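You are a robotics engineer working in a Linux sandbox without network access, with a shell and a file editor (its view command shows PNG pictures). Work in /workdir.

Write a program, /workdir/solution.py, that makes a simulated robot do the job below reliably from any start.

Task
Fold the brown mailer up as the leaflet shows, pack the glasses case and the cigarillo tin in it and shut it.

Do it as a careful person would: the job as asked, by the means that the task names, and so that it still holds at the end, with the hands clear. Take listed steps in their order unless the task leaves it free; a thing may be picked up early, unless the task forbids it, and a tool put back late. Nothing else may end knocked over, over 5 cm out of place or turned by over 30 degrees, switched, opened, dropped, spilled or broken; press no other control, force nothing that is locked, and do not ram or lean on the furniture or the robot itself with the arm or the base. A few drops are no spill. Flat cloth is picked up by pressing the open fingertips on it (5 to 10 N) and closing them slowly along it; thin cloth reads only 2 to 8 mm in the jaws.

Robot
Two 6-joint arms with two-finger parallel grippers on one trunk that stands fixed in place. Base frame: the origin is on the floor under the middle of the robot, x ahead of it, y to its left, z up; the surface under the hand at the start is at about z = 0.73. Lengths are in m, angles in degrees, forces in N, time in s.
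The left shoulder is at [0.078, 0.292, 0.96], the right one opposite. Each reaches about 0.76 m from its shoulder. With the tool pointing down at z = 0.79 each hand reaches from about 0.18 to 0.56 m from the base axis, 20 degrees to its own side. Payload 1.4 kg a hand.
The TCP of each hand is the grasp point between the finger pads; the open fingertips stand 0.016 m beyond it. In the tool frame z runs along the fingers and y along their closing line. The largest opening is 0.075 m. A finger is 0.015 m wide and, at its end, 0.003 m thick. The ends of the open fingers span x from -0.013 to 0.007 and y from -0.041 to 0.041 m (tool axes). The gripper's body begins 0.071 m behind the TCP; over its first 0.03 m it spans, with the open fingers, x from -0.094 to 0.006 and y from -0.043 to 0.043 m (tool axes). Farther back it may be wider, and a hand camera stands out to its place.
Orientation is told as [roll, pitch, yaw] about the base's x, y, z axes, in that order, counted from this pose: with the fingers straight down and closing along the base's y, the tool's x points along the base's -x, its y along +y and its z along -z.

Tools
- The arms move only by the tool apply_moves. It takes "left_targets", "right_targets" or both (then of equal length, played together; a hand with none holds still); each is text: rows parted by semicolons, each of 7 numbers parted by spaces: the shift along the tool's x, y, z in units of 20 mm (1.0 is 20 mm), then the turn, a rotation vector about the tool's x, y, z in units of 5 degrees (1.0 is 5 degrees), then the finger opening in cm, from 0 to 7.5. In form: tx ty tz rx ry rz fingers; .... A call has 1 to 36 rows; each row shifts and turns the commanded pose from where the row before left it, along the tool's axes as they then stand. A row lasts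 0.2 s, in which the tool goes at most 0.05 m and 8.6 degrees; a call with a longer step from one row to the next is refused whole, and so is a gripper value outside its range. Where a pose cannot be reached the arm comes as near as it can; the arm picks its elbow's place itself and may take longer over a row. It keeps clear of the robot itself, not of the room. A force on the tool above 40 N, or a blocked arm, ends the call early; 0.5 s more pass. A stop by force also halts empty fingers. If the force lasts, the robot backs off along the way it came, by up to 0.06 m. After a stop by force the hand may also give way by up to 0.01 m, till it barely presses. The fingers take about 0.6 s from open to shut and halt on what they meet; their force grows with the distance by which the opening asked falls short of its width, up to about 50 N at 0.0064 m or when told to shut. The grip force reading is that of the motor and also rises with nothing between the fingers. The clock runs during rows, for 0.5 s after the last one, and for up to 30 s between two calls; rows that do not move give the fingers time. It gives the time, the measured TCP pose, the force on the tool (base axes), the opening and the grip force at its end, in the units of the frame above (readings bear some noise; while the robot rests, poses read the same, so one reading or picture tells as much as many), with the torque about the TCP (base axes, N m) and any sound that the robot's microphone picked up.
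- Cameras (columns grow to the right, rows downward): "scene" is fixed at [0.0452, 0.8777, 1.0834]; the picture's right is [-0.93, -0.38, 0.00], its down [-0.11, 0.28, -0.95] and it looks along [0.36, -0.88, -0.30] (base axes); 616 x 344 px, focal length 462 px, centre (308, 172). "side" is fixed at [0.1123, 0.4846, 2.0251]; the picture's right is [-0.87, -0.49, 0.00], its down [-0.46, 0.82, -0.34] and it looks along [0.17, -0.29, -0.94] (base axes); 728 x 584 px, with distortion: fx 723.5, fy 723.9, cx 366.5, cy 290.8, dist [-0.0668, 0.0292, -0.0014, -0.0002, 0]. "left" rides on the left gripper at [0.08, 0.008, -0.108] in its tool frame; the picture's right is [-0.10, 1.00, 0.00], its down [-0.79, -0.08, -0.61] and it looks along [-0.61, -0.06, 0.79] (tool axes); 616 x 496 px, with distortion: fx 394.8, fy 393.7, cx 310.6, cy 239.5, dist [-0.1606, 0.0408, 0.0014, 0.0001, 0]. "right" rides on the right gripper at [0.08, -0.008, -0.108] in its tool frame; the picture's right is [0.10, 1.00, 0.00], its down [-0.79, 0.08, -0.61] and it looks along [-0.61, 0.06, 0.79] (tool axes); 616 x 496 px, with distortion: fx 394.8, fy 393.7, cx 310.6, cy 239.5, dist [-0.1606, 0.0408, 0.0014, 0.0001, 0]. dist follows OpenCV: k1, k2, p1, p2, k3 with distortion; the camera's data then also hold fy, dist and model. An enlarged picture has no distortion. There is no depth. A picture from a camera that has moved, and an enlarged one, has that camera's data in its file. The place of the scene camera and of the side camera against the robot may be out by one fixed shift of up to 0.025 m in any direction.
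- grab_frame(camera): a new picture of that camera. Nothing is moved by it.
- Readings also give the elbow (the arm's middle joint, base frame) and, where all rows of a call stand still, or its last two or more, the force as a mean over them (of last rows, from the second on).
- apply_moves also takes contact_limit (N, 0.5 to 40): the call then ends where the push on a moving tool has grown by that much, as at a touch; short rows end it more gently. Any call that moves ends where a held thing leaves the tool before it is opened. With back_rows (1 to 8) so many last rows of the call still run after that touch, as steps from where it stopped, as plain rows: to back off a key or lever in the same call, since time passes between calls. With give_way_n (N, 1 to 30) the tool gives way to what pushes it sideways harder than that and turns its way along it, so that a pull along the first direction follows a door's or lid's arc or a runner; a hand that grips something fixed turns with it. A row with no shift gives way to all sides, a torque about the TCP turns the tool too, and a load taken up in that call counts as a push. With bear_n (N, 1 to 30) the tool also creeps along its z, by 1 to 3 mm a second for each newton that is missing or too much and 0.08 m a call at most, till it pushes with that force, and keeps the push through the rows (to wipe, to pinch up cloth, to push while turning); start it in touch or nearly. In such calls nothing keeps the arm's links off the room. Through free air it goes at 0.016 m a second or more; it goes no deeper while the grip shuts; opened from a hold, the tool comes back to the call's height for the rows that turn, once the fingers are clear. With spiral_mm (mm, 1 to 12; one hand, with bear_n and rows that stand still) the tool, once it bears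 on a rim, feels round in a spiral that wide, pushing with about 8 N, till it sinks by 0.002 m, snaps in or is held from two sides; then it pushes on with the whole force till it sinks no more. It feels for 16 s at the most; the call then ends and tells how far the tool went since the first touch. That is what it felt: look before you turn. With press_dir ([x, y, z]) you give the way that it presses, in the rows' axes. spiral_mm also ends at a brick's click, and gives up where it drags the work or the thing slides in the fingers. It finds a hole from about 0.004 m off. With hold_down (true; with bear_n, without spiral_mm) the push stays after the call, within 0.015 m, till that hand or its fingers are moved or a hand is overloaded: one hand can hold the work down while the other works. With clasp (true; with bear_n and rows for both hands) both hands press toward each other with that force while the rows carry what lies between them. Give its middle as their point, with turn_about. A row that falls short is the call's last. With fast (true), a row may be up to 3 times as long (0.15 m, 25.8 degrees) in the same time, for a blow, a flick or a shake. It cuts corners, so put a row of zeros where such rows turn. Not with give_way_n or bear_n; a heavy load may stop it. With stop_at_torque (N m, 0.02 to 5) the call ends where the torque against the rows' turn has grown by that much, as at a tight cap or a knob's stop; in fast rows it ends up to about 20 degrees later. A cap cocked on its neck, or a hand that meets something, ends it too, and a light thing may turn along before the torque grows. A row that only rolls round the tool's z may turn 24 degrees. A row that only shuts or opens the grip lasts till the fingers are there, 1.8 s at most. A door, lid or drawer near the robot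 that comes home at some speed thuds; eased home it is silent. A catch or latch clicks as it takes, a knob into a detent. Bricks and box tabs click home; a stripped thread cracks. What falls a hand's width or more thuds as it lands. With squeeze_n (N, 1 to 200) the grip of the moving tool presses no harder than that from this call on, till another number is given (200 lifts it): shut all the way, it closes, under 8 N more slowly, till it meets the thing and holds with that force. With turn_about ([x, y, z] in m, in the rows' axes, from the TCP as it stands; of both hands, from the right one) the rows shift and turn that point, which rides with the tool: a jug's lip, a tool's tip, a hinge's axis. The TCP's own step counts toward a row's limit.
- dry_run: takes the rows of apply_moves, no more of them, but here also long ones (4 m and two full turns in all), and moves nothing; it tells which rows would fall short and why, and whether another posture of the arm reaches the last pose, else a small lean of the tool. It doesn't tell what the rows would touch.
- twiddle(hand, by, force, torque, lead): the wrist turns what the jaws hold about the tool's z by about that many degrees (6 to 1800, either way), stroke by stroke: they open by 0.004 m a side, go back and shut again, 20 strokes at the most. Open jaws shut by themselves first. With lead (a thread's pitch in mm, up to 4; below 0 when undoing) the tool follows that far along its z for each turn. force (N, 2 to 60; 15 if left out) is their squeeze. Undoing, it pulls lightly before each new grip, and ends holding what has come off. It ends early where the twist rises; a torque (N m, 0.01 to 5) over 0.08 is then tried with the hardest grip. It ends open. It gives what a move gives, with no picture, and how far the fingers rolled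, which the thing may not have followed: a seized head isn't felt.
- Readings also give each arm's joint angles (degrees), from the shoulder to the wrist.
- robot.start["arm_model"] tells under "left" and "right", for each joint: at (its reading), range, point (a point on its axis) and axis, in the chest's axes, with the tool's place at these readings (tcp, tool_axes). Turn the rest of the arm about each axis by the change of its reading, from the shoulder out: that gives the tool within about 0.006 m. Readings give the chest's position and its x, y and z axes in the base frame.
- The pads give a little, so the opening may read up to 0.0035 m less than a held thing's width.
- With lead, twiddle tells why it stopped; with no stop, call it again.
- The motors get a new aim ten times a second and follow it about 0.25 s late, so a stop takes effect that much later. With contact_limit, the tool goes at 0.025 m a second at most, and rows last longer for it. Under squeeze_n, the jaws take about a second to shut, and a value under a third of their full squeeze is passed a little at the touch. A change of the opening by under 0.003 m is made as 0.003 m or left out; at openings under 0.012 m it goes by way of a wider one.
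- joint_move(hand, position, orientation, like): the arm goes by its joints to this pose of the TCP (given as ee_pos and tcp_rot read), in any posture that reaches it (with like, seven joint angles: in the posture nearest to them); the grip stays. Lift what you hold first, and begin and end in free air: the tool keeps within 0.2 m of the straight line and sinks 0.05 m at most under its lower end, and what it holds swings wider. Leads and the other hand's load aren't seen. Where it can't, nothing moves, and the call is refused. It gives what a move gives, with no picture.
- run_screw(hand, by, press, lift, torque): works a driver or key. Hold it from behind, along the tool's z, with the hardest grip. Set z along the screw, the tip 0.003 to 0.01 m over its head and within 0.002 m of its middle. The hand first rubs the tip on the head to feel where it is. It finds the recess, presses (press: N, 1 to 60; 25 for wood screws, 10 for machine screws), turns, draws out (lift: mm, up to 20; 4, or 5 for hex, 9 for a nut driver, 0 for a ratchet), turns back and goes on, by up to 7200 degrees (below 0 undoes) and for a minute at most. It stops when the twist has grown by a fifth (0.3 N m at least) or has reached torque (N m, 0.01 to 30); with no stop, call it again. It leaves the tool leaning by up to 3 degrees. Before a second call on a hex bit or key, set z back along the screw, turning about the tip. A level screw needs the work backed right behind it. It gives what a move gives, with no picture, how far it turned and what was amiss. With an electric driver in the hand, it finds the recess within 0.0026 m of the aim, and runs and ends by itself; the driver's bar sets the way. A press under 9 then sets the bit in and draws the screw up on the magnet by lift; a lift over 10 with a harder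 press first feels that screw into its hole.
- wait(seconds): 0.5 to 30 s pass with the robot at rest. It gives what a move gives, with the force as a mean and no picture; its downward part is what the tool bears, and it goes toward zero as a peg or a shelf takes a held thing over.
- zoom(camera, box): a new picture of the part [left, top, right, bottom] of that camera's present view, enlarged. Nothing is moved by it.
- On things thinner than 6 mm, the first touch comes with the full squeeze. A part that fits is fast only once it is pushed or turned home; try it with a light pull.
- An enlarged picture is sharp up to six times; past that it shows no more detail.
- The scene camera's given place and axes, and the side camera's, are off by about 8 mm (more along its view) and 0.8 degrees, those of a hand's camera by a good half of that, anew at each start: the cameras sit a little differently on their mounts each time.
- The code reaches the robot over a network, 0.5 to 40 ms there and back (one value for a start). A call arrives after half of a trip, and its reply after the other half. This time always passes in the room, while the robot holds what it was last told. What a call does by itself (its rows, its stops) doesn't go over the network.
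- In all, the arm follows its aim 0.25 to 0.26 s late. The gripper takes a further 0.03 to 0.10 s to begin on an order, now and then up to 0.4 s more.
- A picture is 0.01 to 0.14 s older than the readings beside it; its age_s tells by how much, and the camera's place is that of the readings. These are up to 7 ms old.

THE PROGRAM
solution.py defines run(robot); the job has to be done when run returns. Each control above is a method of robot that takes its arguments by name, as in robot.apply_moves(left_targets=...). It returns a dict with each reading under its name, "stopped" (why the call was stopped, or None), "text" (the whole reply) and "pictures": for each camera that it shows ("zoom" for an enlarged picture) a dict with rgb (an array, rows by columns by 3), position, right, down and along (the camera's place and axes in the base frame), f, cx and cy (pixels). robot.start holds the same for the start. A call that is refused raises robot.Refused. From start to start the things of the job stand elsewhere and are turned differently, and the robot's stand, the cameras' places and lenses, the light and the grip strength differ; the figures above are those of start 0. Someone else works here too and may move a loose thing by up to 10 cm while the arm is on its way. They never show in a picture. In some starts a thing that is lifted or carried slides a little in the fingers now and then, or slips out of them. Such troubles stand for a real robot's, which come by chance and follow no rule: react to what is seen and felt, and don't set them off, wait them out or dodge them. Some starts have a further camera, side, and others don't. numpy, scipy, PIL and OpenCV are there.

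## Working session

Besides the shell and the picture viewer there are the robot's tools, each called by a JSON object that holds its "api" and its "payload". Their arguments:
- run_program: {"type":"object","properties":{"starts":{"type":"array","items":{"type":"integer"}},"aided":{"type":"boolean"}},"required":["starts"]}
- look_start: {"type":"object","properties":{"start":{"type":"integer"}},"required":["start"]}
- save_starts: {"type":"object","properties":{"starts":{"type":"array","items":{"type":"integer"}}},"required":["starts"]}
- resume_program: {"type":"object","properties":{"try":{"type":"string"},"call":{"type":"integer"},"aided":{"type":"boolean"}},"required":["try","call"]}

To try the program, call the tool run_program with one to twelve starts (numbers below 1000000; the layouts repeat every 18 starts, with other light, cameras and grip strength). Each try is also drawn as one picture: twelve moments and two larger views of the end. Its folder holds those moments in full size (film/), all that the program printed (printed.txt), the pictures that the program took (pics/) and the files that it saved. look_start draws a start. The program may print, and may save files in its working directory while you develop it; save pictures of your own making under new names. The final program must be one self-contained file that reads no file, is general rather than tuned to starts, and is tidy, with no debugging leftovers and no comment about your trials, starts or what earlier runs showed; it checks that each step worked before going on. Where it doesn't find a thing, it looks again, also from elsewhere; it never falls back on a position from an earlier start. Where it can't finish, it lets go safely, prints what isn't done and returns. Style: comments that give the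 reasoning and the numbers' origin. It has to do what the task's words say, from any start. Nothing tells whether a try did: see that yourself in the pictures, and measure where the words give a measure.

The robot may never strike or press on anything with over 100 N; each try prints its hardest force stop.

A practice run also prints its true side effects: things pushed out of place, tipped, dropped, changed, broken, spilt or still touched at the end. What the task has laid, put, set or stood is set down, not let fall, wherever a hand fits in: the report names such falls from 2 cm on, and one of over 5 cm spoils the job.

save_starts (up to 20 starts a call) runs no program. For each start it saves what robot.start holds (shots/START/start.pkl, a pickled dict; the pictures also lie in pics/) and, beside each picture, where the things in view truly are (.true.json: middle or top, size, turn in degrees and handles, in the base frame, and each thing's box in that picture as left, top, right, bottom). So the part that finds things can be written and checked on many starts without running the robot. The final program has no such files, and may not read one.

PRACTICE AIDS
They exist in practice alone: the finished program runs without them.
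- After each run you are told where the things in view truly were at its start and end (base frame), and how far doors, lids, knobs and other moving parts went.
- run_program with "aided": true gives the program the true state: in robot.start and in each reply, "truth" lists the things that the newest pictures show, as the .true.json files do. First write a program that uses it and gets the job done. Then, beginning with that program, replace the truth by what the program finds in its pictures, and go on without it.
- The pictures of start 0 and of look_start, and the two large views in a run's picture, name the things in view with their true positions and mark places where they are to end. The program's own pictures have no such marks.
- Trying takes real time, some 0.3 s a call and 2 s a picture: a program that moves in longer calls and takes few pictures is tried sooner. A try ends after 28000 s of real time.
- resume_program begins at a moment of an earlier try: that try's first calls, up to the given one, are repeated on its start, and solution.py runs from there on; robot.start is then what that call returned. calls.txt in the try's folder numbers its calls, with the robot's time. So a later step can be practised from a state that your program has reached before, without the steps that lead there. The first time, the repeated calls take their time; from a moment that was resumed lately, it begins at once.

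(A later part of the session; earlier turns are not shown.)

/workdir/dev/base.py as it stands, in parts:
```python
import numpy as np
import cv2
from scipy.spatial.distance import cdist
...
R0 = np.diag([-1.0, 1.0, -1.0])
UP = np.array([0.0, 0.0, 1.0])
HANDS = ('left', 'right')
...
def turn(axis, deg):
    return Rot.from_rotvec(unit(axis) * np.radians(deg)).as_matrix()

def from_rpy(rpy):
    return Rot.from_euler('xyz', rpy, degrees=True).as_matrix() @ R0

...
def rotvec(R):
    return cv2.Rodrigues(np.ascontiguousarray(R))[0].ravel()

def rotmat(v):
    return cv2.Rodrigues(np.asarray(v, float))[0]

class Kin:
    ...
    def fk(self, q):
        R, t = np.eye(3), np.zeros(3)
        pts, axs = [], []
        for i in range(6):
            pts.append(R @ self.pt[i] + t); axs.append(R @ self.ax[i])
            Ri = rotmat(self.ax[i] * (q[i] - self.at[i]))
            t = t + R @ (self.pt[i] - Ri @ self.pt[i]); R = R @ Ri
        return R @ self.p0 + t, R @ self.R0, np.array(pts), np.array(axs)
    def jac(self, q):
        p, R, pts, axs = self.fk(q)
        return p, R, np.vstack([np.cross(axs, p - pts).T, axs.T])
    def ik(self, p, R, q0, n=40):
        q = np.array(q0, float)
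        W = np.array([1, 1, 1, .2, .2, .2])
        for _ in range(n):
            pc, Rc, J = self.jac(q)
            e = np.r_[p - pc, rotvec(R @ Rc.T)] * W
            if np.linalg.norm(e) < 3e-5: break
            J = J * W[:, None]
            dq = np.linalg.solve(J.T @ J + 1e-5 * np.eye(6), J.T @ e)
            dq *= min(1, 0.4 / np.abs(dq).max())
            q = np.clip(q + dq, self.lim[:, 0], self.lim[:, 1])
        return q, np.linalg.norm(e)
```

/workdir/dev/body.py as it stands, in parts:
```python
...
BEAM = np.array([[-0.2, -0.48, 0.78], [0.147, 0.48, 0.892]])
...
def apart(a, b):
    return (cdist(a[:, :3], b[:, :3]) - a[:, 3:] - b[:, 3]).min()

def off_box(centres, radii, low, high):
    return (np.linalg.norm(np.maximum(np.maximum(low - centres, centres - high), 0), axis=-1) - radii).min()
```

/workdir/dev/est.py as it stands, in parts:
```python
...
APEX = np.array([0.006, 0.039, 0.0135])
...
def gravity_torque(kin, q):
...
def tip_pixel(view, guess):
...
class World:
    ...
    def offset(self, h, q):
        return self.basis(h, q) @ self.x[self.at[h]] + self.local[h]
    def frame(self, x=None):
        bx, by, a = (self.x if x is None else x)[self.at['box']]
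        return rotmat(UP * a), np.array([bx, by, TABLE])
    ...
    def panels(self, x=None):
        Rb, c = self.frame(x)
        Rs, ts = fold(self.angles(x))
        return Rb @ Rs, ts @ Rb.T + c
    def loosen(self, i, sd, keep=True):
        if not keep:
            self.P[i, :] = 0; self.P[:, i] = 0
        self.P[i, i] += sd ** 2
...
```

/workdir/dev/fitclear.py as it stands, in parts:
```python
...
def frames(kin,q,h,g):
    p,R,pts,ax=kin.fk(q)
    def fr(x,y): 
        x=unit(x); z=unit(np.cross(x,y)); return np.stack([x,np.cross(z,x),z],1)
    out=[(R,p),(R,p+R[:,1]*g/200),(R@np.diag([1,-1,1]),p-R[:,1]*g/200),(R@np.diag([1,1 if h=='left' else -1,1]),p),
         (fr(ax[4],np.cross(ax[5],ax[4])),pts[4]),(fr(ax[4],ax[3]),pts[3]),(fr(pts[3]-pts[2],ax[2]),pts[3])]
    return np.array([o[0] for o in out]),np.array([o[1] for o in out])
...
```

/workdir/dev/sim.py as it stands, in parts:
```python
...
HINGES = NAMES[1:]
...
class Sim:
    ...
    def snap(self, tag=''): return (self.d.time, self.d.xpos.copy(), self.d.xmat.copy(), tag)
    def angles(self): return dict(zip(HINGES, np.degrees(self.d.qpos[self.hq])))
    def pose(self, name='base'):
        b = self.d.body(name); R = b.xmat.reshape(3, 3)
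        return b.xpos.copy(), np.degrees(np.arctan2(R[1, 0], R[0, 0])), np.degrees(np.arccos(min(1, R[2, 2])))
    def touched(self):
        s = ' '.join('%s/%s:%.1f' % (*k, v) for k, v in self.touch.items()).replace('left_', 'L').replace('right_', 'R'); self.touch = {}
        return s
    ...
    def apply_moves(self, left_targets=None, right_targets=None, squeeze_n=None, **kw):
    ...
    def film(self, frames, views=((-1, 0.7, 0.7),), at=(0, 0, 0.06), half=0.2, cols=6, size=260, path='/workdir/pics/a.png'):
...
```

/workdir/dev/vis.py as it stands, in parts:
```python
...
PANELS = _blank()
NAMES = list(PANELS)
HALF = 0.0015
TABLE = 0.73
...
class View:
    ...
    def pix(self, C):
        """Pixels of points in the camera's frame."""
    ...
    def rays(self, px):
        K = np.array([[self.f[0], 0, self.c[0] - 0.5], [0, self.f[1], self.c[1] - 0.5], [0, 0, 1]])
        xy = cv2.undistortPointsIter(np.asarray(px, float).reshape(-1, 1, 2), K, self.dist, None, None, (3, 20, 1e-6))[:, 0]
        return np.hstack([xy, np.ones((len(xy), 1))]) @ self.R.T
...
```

```bash
cd /workdir/dev
cat > arm.py <<'E'

STIFF = np.array([80, 80, 80, 10, 10, 10.0])
TIP = np.array([0, 0, 0.016])
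SIDE = {'left': 1, 'right': -1}
OTHER = {'left': 'right', 'right': 'left'}
U, V = np.array([1.0, 0, 0]), np.array([0, 1.0, 0])
Way = namedtuple('Way', 'p R grip force')

class Halt(Exception):
    pass

class Stopped(Halt):
    pass

def between(a, b, t):
    return Way(a.p + (b.p - a.p) * t, a.R @ rotmat(rotvec(a.R.T @ b.R) * t), b.grip, a.force + (b.force - a.force) * t)

def steps(a, b, step, deg):
    return int(np.ceil(max(np.linalg.norm(b.p - a.p) / step, np.degrees(np.linalg.norm(rotvec(a.R.T @ b.R))) / deg, np.linalg.norm(b.force - a.force) / 3, 0.5)))

def fill(first, ways, step, deg):
    out = []
    for a, b in zip([first] + ways, ways):
        n = steps(a, b, step, deg)
        out += [between(a, b, (i + 1) / n) for i in range(n)]
    return out

class Arm:
    def __init__(self, name, start, world):
        self.name, self.world, self.kin = name, world, world.kin[name]
        self.sync(start)
        self.play = np.zeros(6)
    def sync(self, r):
        h = self.name
        self.cmd = Way(np.array(r[h + '_ee_pos']), from_rpy(r[h + '_tcp_rot']), float(np.clip(r[h + '_opening'] * 100, 0, 7.5)), np.zeros(3))
        self.read(r)
        self.q_aim = self.q_true()
        self.aim = Way(*self.true(), self.cmd.grip, np.zeros(3))
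    def read(self, r):
        h = self.name
        self.p_read, self.R_read = np.array(r[h + '_ee_pos']), from_rpy(r[h + '_tcp_rot'])
        q = np.radians(np.array(r[h + '_joint angles'])[[0, 1, 3, 4, 5, 6]])
        self.q = self.kin.ik(self.p_read, self.R_read, q, 3)[0]
        self.lag = self.q - self.kin.ik(self.cmd.p, self.cmd.R, self.q, 8)[0]
        self.force, self.opening = np.array(r[h + '_ft_force']), r[h + '_opening']
    def q_true(self):
        return self.q + LAG_GAIN * self.lag + self.world.offset(self.name, self.q)
    def true(self):
        return self.kin.fk(self.q_true())[:2]
    def balls(self):
        return balls(self.kin, self.q_aim, self.aim.grip)
    def band(self, q):
        return np.radians([0.4, 0.3 + 0.09 * abs(gravity_torque(self.kin, q)[1]), 0.75, 0.7, 0.65, 0.6])
    def command(self, way):
        """The pose to command so that the hand truly comes to this way point."""
        q, err = self.kin.ik(way.p, way.R, self.q_aim)
        if err > 0.004: raise Halt('the %s arm cannot reach %s' % (self.name, np.round(way.p, 3)))
        d = self.band(q)
        self.play = np.clip(self.play + 4 * (q - self.q_aim), -d, d)
        self.aim, self.q_aim = way, q
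        return self.target()
    def target(self):
        off = self.world.offset(self.name, self.q_aim - self.world.offset(self.name, self.q_aim))
        _, R, J = self.kin.jac(self.q_aim)
        load = J.T @ np.r_[self.aim.force, np.cross(R @ TIP, self.aim.force)] / STIFF
        q = self.q_aim - off + (self.play + load) * (1 + LAG_GAIN)
        p, R = self.kin.fk(np.clip(q, self.kin.lim[:, 0] + 0.01, self.kin.lim[:, 1] - 0.01))[:2]
        return Way(p, R, self.aim.grip, np.zeros(3))
    def row(self, way):
        a, self.cmd = self.cmd, way
        return ' '.join('%.5f' % x for x in [*(a.R.T @ (way.p - a.p) / 0.02), *(np.degrees(rotvec(a.R.T @ way.R)) / 5), way.grip])

class Rig:
    def __init__(self, robot):
        self.robot = robot
        s = self.last = robot.start
        chest = np.array(s['chest position'])
        self.world = World({h: Kin(s['arm_model'][h], chest) for h in HANDS})
        self.arm = {h: Arm(h, s, self.world) for h in HANDS}
    def B(self, *uvz):
        Rb, c = self.world.frame()
        return c + Rb @ np.ravel(uvz) / 1000
    def inB(self, p):
        Rb, c = self.world.frame()
        return (p - c) @ Rb * 1000
    def way(self, at, R, grip, force=(0, 0, 0), pad=0):
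        """The fingertips' lowest corner at a place of the box frame; pad = +-1 names one finger's pad."""
        Rb = self.world.frame()[0]
        tip = TIP + [np.clip(-0.04 * R[2, 0], -0.005, 0.004), pad * grip / 200, 0]
        return Way(self.B(at) - Rb @ R @ tip, Rb @ R, grip, Rb @ force)
    def send(self, cmds, **kw):
        n = max(len(c) for c in cmds.values())
        seq, at = [], {h: self.arm[h].cmd for h in cmds}
        for i in range(n):
            nxt = {h: c[min(i, len(c) - 1)] for h, c in cmds.items()}
            m = max(steps(at[h], nxt[h], 0.049, 8.5) for h in cmds)
            seq += [{h: between(at[h], nxt[h], (k + 1) / m) for h in cmds} for k in range(m)]
            at = nxt
        for a in range(0, len(seq), 36):
            args = {h + '_targets': ';'.join(self.arm[h].row(s[h]) for s in seq[a:a + 36]) for h in cmds}
            self.take(self.robot.apply_moves(**args, **kw))
            if self.last['stopped'] or 'out of reach' in self.last['text']:
                raise Stopped(self.last['stopped'] or [l for l in self.last['text'].split('\n') if 'out of reach' in l][0])
    def take(self, r):
        self.last = r
        for a in self.arm.values(): a.read(r)
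    def move(self, ways, step=0.025, deg=7, rest=0, **kw):
        cmds = {}
        for h, w in ways.items():
            a = self.arm[h]
            out = [a.command(x) for x in fill(a.aim, w, step, deg)]
            cmds[h] = out + out[-1:] * rest
        self.send(cmds, **kw)
    def settle(self, h, tol=0.0015, tries=4):
        """Nudge the joints that rest short of their aim."""
        a = self.arm[h]
        for _ in range(tries):
            p, R = a.true()
            if np.linalg.norm(p - a.aim.p) < tol and np.linalg.norm(rotvec(R.T @ a.aim.R)) < 0.03: return
            e = a.q_aim - a.q_true()
            J = a.kin.jac(a.q_aim)[2]
            big = (np.linalg.norm(J[:3] * e, axis=0) > tol * 0.4) | (np.abs(e) > 0.015)
            d = a.band(a.q_aim)
            now = -a.lag - e / (1 + LAG_GAIN)
            push = np.where(np.sign(e) == np.sign(-a.lag), np.maximum(np.abs(a.lag), 0.8 * d), 0.8 * d) * np.sign(e)
            a.play = np.where(big, np.clip(push, -2 * d, 2 * d), now)
            self.send({h: [a.target()]})
    def room(self, h, ways, other=None, card=False, q=None):
        """The least spare room (m) along these way points: to the joints' ends, the other arm, the robot's beam, the card."""
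        kin = self.arm[h].kin
        other = self.arm[OTHER[h]].balls() if other is None else other
        q = kin.guess(ways[0].p) if q is None else q
        least = 1.0
        for w in ways:
            q, err = kin.ik(w.p, w.R, q)
            if err > 0.001: return -1 - err
            b = balls(kin, q, w.grip)
            ends = np.degrees(np.minimum(q - kin.lim[:, 0], kin.lim[:, 1] - q)) - [0, 0, 25, 4, 4, 2]
            least = min(least, ends.min() * 0.002, apart(b, other) - 0.012, off_box(b[:, :3], b[:, 3], *BEAM) - 0.008)
            if card: least = min(least, self.world.off_card(b))
        return least
    def best(self, h, options, plan, other=None):
        """The first option that leaves 15 mm to spare, else the roomiest."""
        found = []
        for o in options:
            found.append(self.room(h, plan(o), other))
            if found[-1] > 0.015: break
        if max(found) < -0.01: raise Halt('the %s arm has no room to work (%.3f)' % (h, max(found)))
        return options[int(np.argmax(found))]
    def travel(self, h, to):
        """Through free air, by the lowest detour that keeps off the card and the other arm."""
        a = self.arm[h]
        start = a.aim._replace(force=np.zeros(3))
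        back, aside = -self.world.frame()[0][:, 0], V * SIDE[h]
        top = max(start.p[2], to.p[2])
        found = []
        for shift in (0 * UP, 0.05 * UP, 0.1 * UP, 0.05 * (UP + back), 0.1 * (UP + aside), 0.1 * UP + 0.06 * back, 0.16 * UP + 0.06 * aside, 0.08 * UP + 0.2 * aside, 0.22 * UP + 0.1 * aside):
            via = [w._replace(p=np.r_[w.p[:2], top] + shift, grip=min(start.grip, to.grip)) for w in (start, to)] if shift.any() else []
            path = fill(start, via + [to], 0.02, 12)
            ends = min(self.room(h, [w], card=True, q=a.q_aim) for w in (start, to))
            found.append((self.room(h, path, card=True, q=a.q_aim), via))
            if found[-1][0] >= min(0.012, ends - 0.001): break
        spare, via = max(found, key=lambda f: f[0])
        if spare < min(-0.005, ends - 0.005): raise Halt('no free way for the %s arm (%.3f)' % (h, spare))
        self.move({h: via + [to]}, step=0.04, deg=8)
    def shoot(self, name, box=None):
        r = self.robot.grab_frame(camera=name) if box is None else self.robot.zoom(camera=name, box=box)
        return self.shot(name, r['pictures'][name if box is None else 'zoom'])
    def shot(self, name, pic):
        v = View(pic)
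        if name not in HANDS:
            return dict(name=name, view=v, R=v.R, p=v.p)
        a = self.arm[name]
        return dict(name=name, view=v, R=a.R_read.T @ v.R, p=a.R_read.T @ (v.p - a.p_read), q=a.q.copy(), lag=a.lag.copy())
    def find_tips(self, shot):
        h = shot['name']; v = shot['view']; a = self.arm[h]
        half = APEX[1] - (0.075 - a.opening) / 2
        px = [tip_pixel(v, v.pix((APEX * [1, 0, 1] + [0, s * half, 0] - shot['p']) @ shot['R'])) for s in (-1, 1)]
        if px[0] is None or px[1] is None: return None
        r = v.rays(np.array(px)) @ v.R @ shot['R'].T
        t = np.linalg.lstsq(np.stack([-r[0], r[1]], 1), [0, 2 * half, 0], rcond=None)[0]
        if np.linalg.norm(r[1] * t[1] - r[0] * t[0] - [0, 2 * half, 0]) > 0.002: return None
        return APEX * [1, 0, 1] - shot['p'] - (r[0] * t[0] + r[1] * t[1]) / 2
E
python3 - <<'E'
s=open('base.py').read()
s=s.replace("import numpy as np\n","from collections import namedtuple\n\nimport numpy as np\n",1)
s=s.replace("    def ik(self","""    def guess(self, p):
        d = p - self.pt[0]
        return np.array([np.arctan2(d[1], d[0]) * self.ax[0, 2], 0.9, 1.5, 0.7, 1.57, 0])
    def ik(self""")
open('base.py','w').write(s)
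s=open('est.py').read()
s=s.replace("    def loosen(self","""    def off_card(self, b):
        Rs, ts = self.panels()
        local = np.einsum('kji,nkj->nki', Rs, b[:, None, :3] - ts)
        return min(off_box(local, b[:, 3:], *BOUNDS), (b[:, 2] - b[:, 3]).min() - TABLE)
    def set_fold(self, name, deg, sd):
        i = self.at['fold'].start + HINGES.index(name)
        self.x[i] = np.radians(deg)
        self.loosen(i, np.radians(sd), keep=False)
    def loosen(self""")
s=s.replace("APEX =","BOUNDS = [np.array([[*f(PANELS[n]['poly'], 0), z] for n in NAMES]) for f, z in ((np.min, -HALF), (np.max, HALF))]\nAPEX =")
open('est.py','w').write(s)
E
cat > job.py <<'E'

CREASE = {'left': 'L', 'right': 'R'}

def lean(yaw=0, pitch=0, roll=0):
    """Hand attitude in the box frame; pitch points the fingers toward the lid, roll toward the left."""
    return turn(U, roll) @ turn(V, -pitch) @ turn(UP, yaw) @ R0

def rise(e, deg):
    """Along a panel that lay in direction e and has risen by deg, and the way in which it folds on."""
    t = np.radians(deg)
    return e * np.cos(t) + UP * np.sin(t), UP * np.cos(t) - e * np.sin(t)

class Job(Rig):
    def angle(self, name):
        return self.world.angles()[name]
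    def lift_off(self, h, by=0.04):
        a = self.arm[h].aim
        self.move({h: [a._replace(force=np.zeros(3)), a._replace(p=a.p + UP * by, force=np.zeros(3))]})
    def pair(self, h, options, plan, holds):
        """An option for the working hand h, and a way to hold the card with the other, that leave room for each other."""
        g = OTHER[h]
        kin, nobody = self.arm[g].kin, np.array([[0, 0, 9.0, 0]])
        holds = [w for w in holds if self.room(g, [w], nobody, card=False) > 0.005]
        options = [o for o in options if self.room(h, plan(o), nobody) > 0]
        found = []
        for o in options:
            for w in holds:
                found.append((self.room(h, plan(o), balls(kin, kin.ik(w.p, w.R, kin.guess(w.p))[0], w.grip)), o, w))
                if found[-1][0] > 0.015: return o, w
        if not found or max(f[0] for f in found) < -0.005: raise Halt('no room for both arms')
        return max(found, key=lambda f: f[0])[1:]
    def holds(self, h, places, leans):
        s = SIDE[h]
        return [self.way((u, s * v, 3), lean(s * yaw, pitch, -s * roll), 0, (0, 0, -16)) for u, v in places for yaw, pitch, roll in leans]
    def hold(self, h, w):
        self.travel(h, w._replace(p=w.p + UP * 0.02, force=np.zeros(3)))
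        self.move({h: [w._replace(force=np.zeros(3)), w]}, step=0.01)
    def edge_ways(self, c, e, length, yaw, side, N=7):
        tilt = lambda deg: turn(np.cross(UP, e), deg) @ turn(e, side) @ turn(UP, yaw) @ R0
        R = tilt(6)
        pad = np.sign(R[:, 1] @ e)
        at = lambda r, z, f=(0, 0, 0): self.way(c + e * r + UP * z, R, 7.5, f, pad)
        near = [at(length + 6, 30), at(length + 5, 9)]
        lift = [at(length + 5, 0, -1.5 * UP), at(length, 0, -N * e - 2 * UP)]
        for deg in range(0, 61, 10):
            r, t = rise(e, deg)
            lift.append(self.way(c + UP + r * length, R, 7.5, t - r * N * (1 - deg / 150), pad))
        off = [self.way(c + rise(e, 55)[0] * (length + 8), R, 7.5, pad=pad), self.way(c + e * (length + 10) + UP * 0.8 * length, R, 7.5, pad=pad)]
        return near, lift, off, tilt
    def over_ways(self, c, e, length, tilt, start, top):
        out = [self.way(c + e * (length + 14) + UP * 0.8 * length, tilt(20), 0), self.way(c + e * (length + 8) + UP * 7, tilt(25), 0)]
        for deg in range(int(start), top + 1, 5):
            r, t = rise(e, deg)
            k = np.clip((deg - 50) / 50, 0, 1)
            drop = np.clip(length * r[2] - 6, 0, 17)
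            edge = r * length - UP * drop + e * (3 - drop * 0.28)
            out.append(self.way(c + UP * 1.5 + (1 - k) * edge + k * (r * (length - 17) - t * 4), tilt(25 - 15 * k), 0, t * 0.8))
        return out
    def crease_flat(self, h, name, c, e, length, yaw, side, top):
        near, lift, off, tilt = self.edge_ways(c, e, length, yaw, side)
        self.travel(h, near[0])
        self.move({h: near[1:]}, step=0.012)
        self.look(h)
        near, lift, off, tilt = self.edge_ways(c, e, length, yaw, side)
        self.move({h: near[1:]})
        self.settle(h)
        self.move({h: lift}, step=0.004, rest=4); self.note('lifted')
        self.move({h: off}, step=0.01)
        self.look(h); self.note('let go')
        start = sum(self.angle(n) for n in name)
        if start < 15: raise Halt('the %s did not come up' % name[-1])
        ways = self.over_ways(c, e, length, tilt, start - 3, top)
        self.move({h: ways[:2]}, step=0.015)
        self.move({h: ways[2:]}, step=0.007, rest=12); self.note('over')
        back = [w._replace(force=np.zeros(3)) for w in ways[:1:-1][:int((top - 70) / 5):3]]
        self.move({h: back + [back[-1]._replace(p=back[-1].p + UP * 0.04)]}, step=0.015)
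        self.look(h); self.note('rest')
    def flat_op(self, options, places, leans, name, e, length, top):
        """options: (hand, place on the hinge, yaw, side lean)"""
        def plan(o):
            near, lift, off, tilt = self.edge_ways(o[1], e, length, *o[2:])
            ways = self.over_ways(o[1], e, length, tilt, 30, top)
            return [lift[0], lift[-1], ways[1], ways[len(ways) // 2], ways[-1]]
        h = options[0][0]
        o, w = self.pair(h, options, plan, self.holds(OTHER[h], places, leans))
        self.note('%s %s hold %s' % (name, o, self.inB(w.p).round()))
        self.hold(OTHER[h], w)
        self.crease_flat(h, name, o[1], e, length, *o[2:], top)
    def back_ear(self, h):
        s = SIDE[h]
        self.flat_op([(h, np.array([88, s * 95, 0]), 0, -s * p) for p in (0, 10, 20, 30)], [(0, 55), (-30, 70)], [(0, 10, 20), (0, 20, 30), (0, 30, 40), (-60, 10, 35)],
                     ['bear' + CREASE[h]], s * V, 54.3, 150)
    def front_wall(self, h):
        s = SIDE[h]
        self.flat_op([(h, np.array([-59, s * v, 0]), -s * 90, s * r) for r in (0, 12, 24) for v in (60, 80)], [(38, 45), (38, 20)], [(-90, 5, 20), (-60, 10, 30), (-60, 20, 40)],
                     ['front'], -U, 68, 148)
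    def hook(self, h):
        s = SIDE[h]
        self.flat_op([(h, np.array([u, s * 172, 0]), 0, -s * p) for p in (0, 10, 20, 30) for u in (0,)], [(0, 10), (10, 40)], [(-90, 5, 15), (-60, 10, 25), (-60, 20, 35)],
                     ['top' + CREASE[h], 'inner' + CREASE[h]], s * V, 66.3, 175)
E
cat > loc.py <<'E'
import sys, time, copy, pickle, traceback
sys.path.insert(0, '/workdir/dev')
from sim import Sim
for f in 'base vis body est arm job'.split(): exec(compile(open('/workdir/dev/%s.py' % f).read(), f, 'exec'))
np.set_printoptions(precision=1, suppress=True, linewidth=220)
LAG_GAIN = np.zeros(6)
class Loc(Job):
    quiet = False
    def __init__(self, sim, err=0):
        Job.__init__(self, sim); self.err = err
        for h in HANDS:
            self.world.x[self.world.at[h]] = 0; self.arm[h].sync(sim.start)
            sim.off[h] = err * np.radians([0.12, 0.12, 0.15, 0.25, 0.25, 0.6]) * sim.rng.normal(size=6)
        self.look()
    def look(self, h=None, *a, **k):
        s, W = self.robot, self.world
        p, yaw, tilt = s.pose(); n = s.rng.normal
        W.x[W.at['box']] = [p[0] + n() * self.err * 0.0006, p[1] + n() * self.err * 0.0006, np.radians(yaw + n() * self.err * 0.4)]
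        W.x[W.at['fold']] = np.radians([a + (abs(a) > 3) * n() * self.err * 2 for a in s.angles().values()])
    def note(self, tag):
        s = self.robot; p, yaw, tilt = s.pose(); s.frames.append(s.snap(tag[:30]))
        t = s.touched()
        if not self.quiet: print('%5.1f %s | %s | box %.0f %.0f %.1f t%.0f | %s' % (s.d.time, tag, ' '.join('%s=%.0f' % (n, a) for n, a in s.angles().items() if abs(a) > 1.5), p[0] * 1000, p[1] * 1000, yaw, tilt, t))
def keep(j, name): pickle.dump(j, open('/tmp/%s.pkl' % name, 'wb'))
def back(name):
    j = pickle.load(open('/tmp/%s.pkl' % name, 'rb')); j.robot.frames = []; return j
def attempt(f):
    try: f()
    except Halt as e: print('HALT', e)
E
cat > /tmp/t.py <<'E'
exec(open('/workdir/dev/loc.py').read())
t=time.time()
j=Loc(Sim(2)); s=j.robot
def go():
    j.move({h:[Way(np.array([0.3,SIDE[h]*0.3+0.05,0.9]),R0,7.5,np.zeros(3))] for h in HANDS})
    j.back_ear('right'); j.lift_off('left'); j.back_ear('left'); j.lift_off('right'); keep(j,'ears')
    j.front_wall('left'); keep(j,'front')
attempt(go); print(time.time()-t)
s.film(s.frames,views=((-1,-0.5,.5),),cols=5,half=0.25,size=300)
E
python3 /tmp/t.py
```

```text
Traceback (most recent call last):
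  File "/tmp/t.py", line 3, in <module>
    j=Loc(Sim(2)); s=j.robot
          ~~~^^^
  File "/workdir/dev/sim.py", line 52, in __init__
    t = T[n]; v = boxv(*[(-s / 2, s / 2) for s in t['size']]); key = n.split()[-1]
        ~^^^
KeyError: 'grey parts board'
```

```bash
cd /workdir; ls dev; wc -l dev/*.py; cat dev/mk.sh
```

```text
an1.py
an2.py
apex.py
arm.py
arm_old.py
base.py
base_old.py
body.py
dbg.py
e1.py
e10.py
e11.py
e12.py
e13.py
e14.py
e2.py
e3.py
e4.py
e5.py
e6.py
e7.py
e8.py
e9.py
est.py
fitclear.py
job.py
loc.py
map.py
mk.sh
pnp.py
rect.py
rect2.py
sheet.py
sim.py
vis.py
    36 dev/an1.py
    16 dev/an2.py
    28 dev/apex.py
   183 dev/arm.py
   142 dev/arm_old.py
    67 dev/base.py
   119 dev/base_old.py
    23 dev/body.py
    85 dev/dbg.py
    26 dev/e1.py
    38 dev/e10.py
    40 dev/e11.py
    38 dev/e12.py
    25 dev/e13.py
    18 dev/e14.py
     8 dev/e2.py
    40 dev/e3.py
    12 dev/e4.py
    30 dev/e5.py
    18 dev/e6.py
    28 dev/e7.py
    26 dev/e8.py
    25 dev/e9.py
   167 dev/est.py
    53 dev/fitclear.py
   100 dev/job.py
    29 dev/loc.py
    19 dev/map.py
    63 dev/pnp.py
    18 dev/rect.py
    11 dev/rect2.py
    17 dev/sheet.py
   195 dev/sim.py
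   113 dev/vis.py
  1856 total
#!/bin/bash
cd /workdir/dev; cat "$@" > ../solution.py; python3 -m py_compile ../solution.py
```

```bash
cd /workdir/dev; cat base.py vis.py body.py
```

```text
from collections import namedtuple

import numpy as np
import cv2
from scipy.spatial.distance import cdist
from scipy.spatial.transform import Rotation as Rot

R0 = np.diag([-1.0, 1.0, -1.0])
UP = np.array([0.0, 0.0, 1.0])
HANDS = ('left', 'right')

def unit(v):
    v = np.asarray(v, float)
    return v / np.linalg.norm(v)

def turn(axis, deg):
    return Rot.from_rotvec(unit(axis) * np.radians(deg)).as_matrix()

def from_rpy(rpy):
    return Rot.from_euler('xyz', rpy, degrees=True).as_matrix() @ R0

def to_rpy(R):
    return Rot.from_matrix(R @ R0).as_euler('xyz', degrees=True)

def rotvec(R):
    return cv2.Rodrigues(np.ascontiguousarray(R))[0].ravel()

def rotmat(v):
    return cv2.Rodrigues(np.asarray(v, float))[0]

class Kin:
    def __init__(self, m, chest):
        k = [0, 1, 3, 4, 5, 6]
        self.at = np.radians(np.array(m['at'])[k])
        self.lim = np.radians(np.array(m['range'])[k])
        self.pt = np.array(m['point'])[k] + chest
        self.ax = np.array([unit(m['axis'][i]) for i in k])
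        self.p0 = np.array(m['tcp']) + chest
        u, _, vt = np.linalg.svd(np.array(m['tool_axes']).T)
        self.R0 = u @ vt
    def fk(self, q):
        R, t = np.eye(3), np.zeros(3)
        pts, axs = [], []
        for i in range(6):
            pts.append(R @ self.pt[i] + t); axs.append(R @ self.ax[i])
            Ri = rotmat(self.ax[i] * (q[i] - self.at[i]))
            t = t + R @ (self.pt[i] - Ri @ self.pt[i]); R = R @ Ri
        return R @ self.p0 + t, R @ self.R0, np.array(pts), np.array(axs)
    def jac(self, q):
        p, R, pts, axs = self.fk(q)
        return p, R, np.vstack([np.cross(axs, p - pts).T, axs.T])
    def guess(self, p):
        d = p - self.pt[0]
        return np.array([np.arctan2(d[1], d[0]) * self.ax[0, 2], 0.9, 1.5, 0.7, 1.57, 0])
    def ik(self, p, R, q0, n=40):
        q = np.array(q0, float)
        W = np.array([1, 1, 1, .2, .2, .2])
        for _ in range(n):
            pc, Rc, J = self.jac(q)
            e = np.r_[p - pc, rotvec(R @ Rc.T)] * W
            if np.linalg.norm(e) < 3e-5: break
            J = J * W[:, None]
            dq = np.linalg.solve(J.T @ J + 1e-5 * np.eye(6), J.T @ e)
            dq *= min(1, 0.4 / np.abs(dq).max())
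            q = np.clip(q + dq, self.lim[:, 0], self.lim[:, 1])
        return q, np.linalg.norm(e)


# ---- mailer model (mm, flat blank frame: u toward the lid, v to the left)
def _mirror(half):
    return half + [(u, -v) for u, v in half[::-1]]

def _blank():
    P = {}
    P['base'] = (None, None, None, [(-59, -98), (59, -98), (59, 98), (-59, 98)])
    P['front'] = ('base', (-59, 0), (0, 1), _mirror([(-116, 0.1), (-118.5, 7), (-127, 11), (-127, 95), (-59, 95)]))
    P['back'] = ('base', (59, 0), (0, -1), _mirror([(127, 95), (59, 95)]))
    P['lid'] = ('back', (127, 0), (0, -1), _mirror([(241.5, 87.5), (127, 87.5)]))
    P['flap'] = ('lid', (241.5, 0), (0, -1), _mirror([(302.5, 60), (300.5, 69.5), (296, 76), (289, 80.5), (281, 82), (241.5, 82)]))
    ear = [(62.3, 95), (62.3, 145.3), (66, 149.3), (108.7, 149.3), (122.7, 124.5), (124.5, 95)]
    for n, s in (('L', 1), ('R', -1)):
        def add(name, parent, v, pts):
            P[name + n] = (parent, (0, s * v), (s, 0), [(a, s * b) for a, b in pts])
        add('fear', 'front', 95, [(-u, v) for u, v in ear])
        add('bear', 'back', 95, ear)
        add('outer', 'base', 98.2, [(59, 98.2), (60.5, 104), (60.5, 166.3), (-60.5, 166.3), (-60.5, 104), (-59, 98.2)])
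        add('top', 'outer' + n, 166.3, [(56.2, 166.3), (56, 173), (-56, 173), (-56.2, 166.3)])
        add('inner', 'top' + n, 173, [(56, 173), (53, 238.3), (-53, 238.3), (-56, 173)])
        add('wing', 'lid', 87.5, [(129.8, 87.5), (131.2, 97), (135, 106), (141, 115), (151.4, 126), (164.8, 136.7), (178, 145.3), (213.5, 145.3), (234.6, 87.5)])
    out = {}
    for name, (parent, at, axis, pts) in P.items():
        pts = np.array(pts, float) / 1000
        if np.sum(pts[:, 0] * np.roll(pts[:, 1], -1) - pts[:, 1] * np.roll(pts[:, 0], -1)) < 0:
            pts = pts[::-1]
        out[name] = dict(parent=parent, poly=pts, at=None if at is None else np.array([*at, 0]) / 1000,
                         axis=None if axis is None else np.array([*axis, 0.0]))
    return out

PANELS = _blank()
NAMES = list(PANELS)
HALF = 0.0015
TABLE = 0.73

def inside(poly, p):
    a, b = poly, np.roll(poly, -1, 0)
    x, y = p[:, :1], p[:, 1:2]
    cross = ((a[:, 1] > y) != (b[:, 1] > y)) & (x < a[:, 0] + (y - a[:, 1]) * (b[:, 0] - a[:, 0]) / (b[:, 1] - a[:, 1] + 1e-12))
    return cross.sum(1) % 2 == 1

def _edge_points(gap=0.004):
    pts, tan, idx, cut = [], [], [], []
    for i, name in enumerate(NAMES):
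        loops = [PANELS[name]['poly']]
        if name == 'base':
            for su in (1, -1):
                for sv in (1, -1):
                    u, v = sorted([su * 0.0185, su * 0.0435]), sorted([sv * 0.089, sv * 0.094])
                    loops.append(np.array([(u[0], v[0]), (u[0], v[1]), (u[1], v[1]), (u[1], v[0])]))
        for k, loop in enumerate(loops):
            for a, b in zip(loop, np.roll(loop, -1, 0)):
                length = np.linalg.norm(b - a)
                if length < 0.0045: continue
                n = max(1, int(length / gap))
                t = (b - a) / length
                p = a + np.outer((np.arange(n) + 0.5) / n, b - a)
                beyond = p + 0.0008 * np.array([t[1], -t[0]])
                free = np.ones(n, bool)
                if k == 0:
                    for o in NAMES: free &= ~inside(PANELS[o]['poly'], beyond)
                pts += list(p); tan += [t] * n; idx += [i] * n; cut += list(free)
    z = np.zeros((len(pts), 1))
    return np.hstack([pts, z]), np.hstack([tan, z]), np.array(idx), np.array(cut)

EDGE_P, EDGE_T, EDGE_I, EDGE_CUT = _edge_points()

def fold(ang):
    """Rotation and shift of every panel from the flat blank's frame to the box frame (mid-plane at z=0)."""
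    Rs, ts = {}, {}
    for name, p in PANELS.items():
        if p['parent'] is None:
            Rs[name], ts[name] = np.eye(3), np.array([0, 0, HALF])
        else:
            H = rotmat(p['axis'] * np.radians(ang.get(name, 0.0)))
            Rp = Rs[p['parent']]
            Rs[name], ts[name] = Rp @ H, ts[p['parent']] + Rp @ (p['at'] - H @ p['at'])
    return np.array([Rs[n] for n in NAMES]), np.array([ts[n] for n in NAMES])

class View:
    def __init__(self, pic):
        self.rgb = pic['rgb']
        u, _, vt = np.linalg.svd(np.array([pic['right'], pic['down'], pic['along']], float).T)
        self.R, self.p = u @ vt, np.array(pic['position'], float)
        self.f = np.array([pic['f'], pic.get('fy', pic['f'])], float)
        self.c = np.array([pic['cx'], pic['cy']], float)
        self.dist = np.array(pic.get('dist', np.zeros(5)), float)
        self.size = np.array(self.rgb.shape[1::-1])
        im = cv2.GaussianBlur(self.rgb.astype(np.float32), (0, 0), 0.7)
        self.im = im
        self.warm = (im[..., 0] - im[..., 2]) / (im[..., 0] + im[..., 2] + 25)
    def pix(self, C):
        """Pixels of points in the camera's frame."""
        xy = C[..., :2] / np.maximum(C[..., 2:], 1e-3)
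        x, y = xy[..., 0], xy[..., 1]
        r2 = np.minimum(x * x + y * y, 1.6)
        k1, k2, p1, p2, k3 = self.dist
        g = 1 + r2 * (k1 + r2 * (k2 + r2 * k3))
        d = np.stack([x * g + 2 * p1 * x * y + p2 * (r2 + 2 * x * x), y * g + p1 * (r2 + 2 * y * y) + 2 * p2 * x * y], -1)
        return d * self.f + self.c - 0.5
    def project(self, P):
        return self.pix((np.asarray(P) - self.p) @ self.R)
    def rays(self, px):
        K = np.array([[self.f[0], 0, self.c[0] - 0.5], [0, self.f[1], self.c[1] - 0.5], [0, 0, 1]])
        xy = cv2.undistortPointsIter(np.asarray(px, float).reshape(-1, 1, 2), K, self.dist, None, None, (3, 20, 1e-6))[:, 0]
        return np.hstack([xy, np.ones((len(xy), 1))]) @ self.R.T
    def on_plane(self, px, z):
        d = self.rays(px)
        return self.p + d * ((z - self.p[2]) / d[:, 2:])
    def sample(self, img, px):
        px = px.astype(np.float32)
        return cv2.remap(img, px[..., 0], px[..., 1], cv2.INTER_LINEAR, borderMode=cv2.BORDER_REPLICATE)

FINGER = np.array([(0, 1.5, 12, 5), (-1, 3, -2, 7), (-14, 3, -2, 7), (-2, 5, -18, 8), (-16, 5, -18, 8), (-30, 4, -18, 7), (-4, 8, -36, 11),
                   (-24, 8, -36, 10), (-46, 5, -36, 9)] + [(x, 12, -58, 14) for x in (-6, -25, -44, -63, -83)]) / 1000
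PALM = np.array([(x, y, -77, 14) for x in (-8, -44, -80) for y in (-32, 0, 32)] + [(-44, 0, z, 31) for z in (-100, -125, -150, -175)]
                + [(-86, 0, -97, 18), (88, 0, -118, 26)] + [(x, 0, -116, 9) for x in (0, 18, 36, 54)]) / 1000
BEAM = np.array([[-0.2, -0.48, 0.78], [0.147, 0.48, 0.892]])

def balls(kin, q, grip):
    p, R, pts, axs = kin.fk(q)
    f = FINGER + [0, grip / 200, 0, 0]
    hand = np.vstack([f, f * [1, -1, 1, 1], PALM])
    arch = np.cross(unit(pts[3] - pts[2]), axs[2]) * 0.03
    out = axs[4] * np.sign(axs[4] @ (pts[4] - pts[3]))
    limb = [(*(pts[4] + out * 0.012), 0.035), (*(pts[4] + out * 0.034), 0.036), (*((pts[3] + pts[4]) / 2 + out * 0.035), 0.032), (*pts[3], 0.046), (*pts[2], 0.045)]
    limb += [(*(pts[3] + (pts[2] - pts[3] + arch) * t), 0.033) for t in (0.17, 0.33, 0.5, 0.67, 0.83)]
    limb += [(*(pts[2] + (pts[1] - pts[2]) * t), 0.036) for t in (0.2, 0.4)]
    return np.vstack([np.column_stack([hand[:, :3] @ R.T + p, hand[:, 3]]), limb])

def apart(a, b):
    return (cdist(a[:, :3], b[:, :3]) - a[:, 3:] - b[:, 3]).min()

def off_box(centres, radii, low, high):
    return (np.linalg.norm(np.maximum(np.maximum(low - centres, centres - high), 0), axis=-1) - radii).min()
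```

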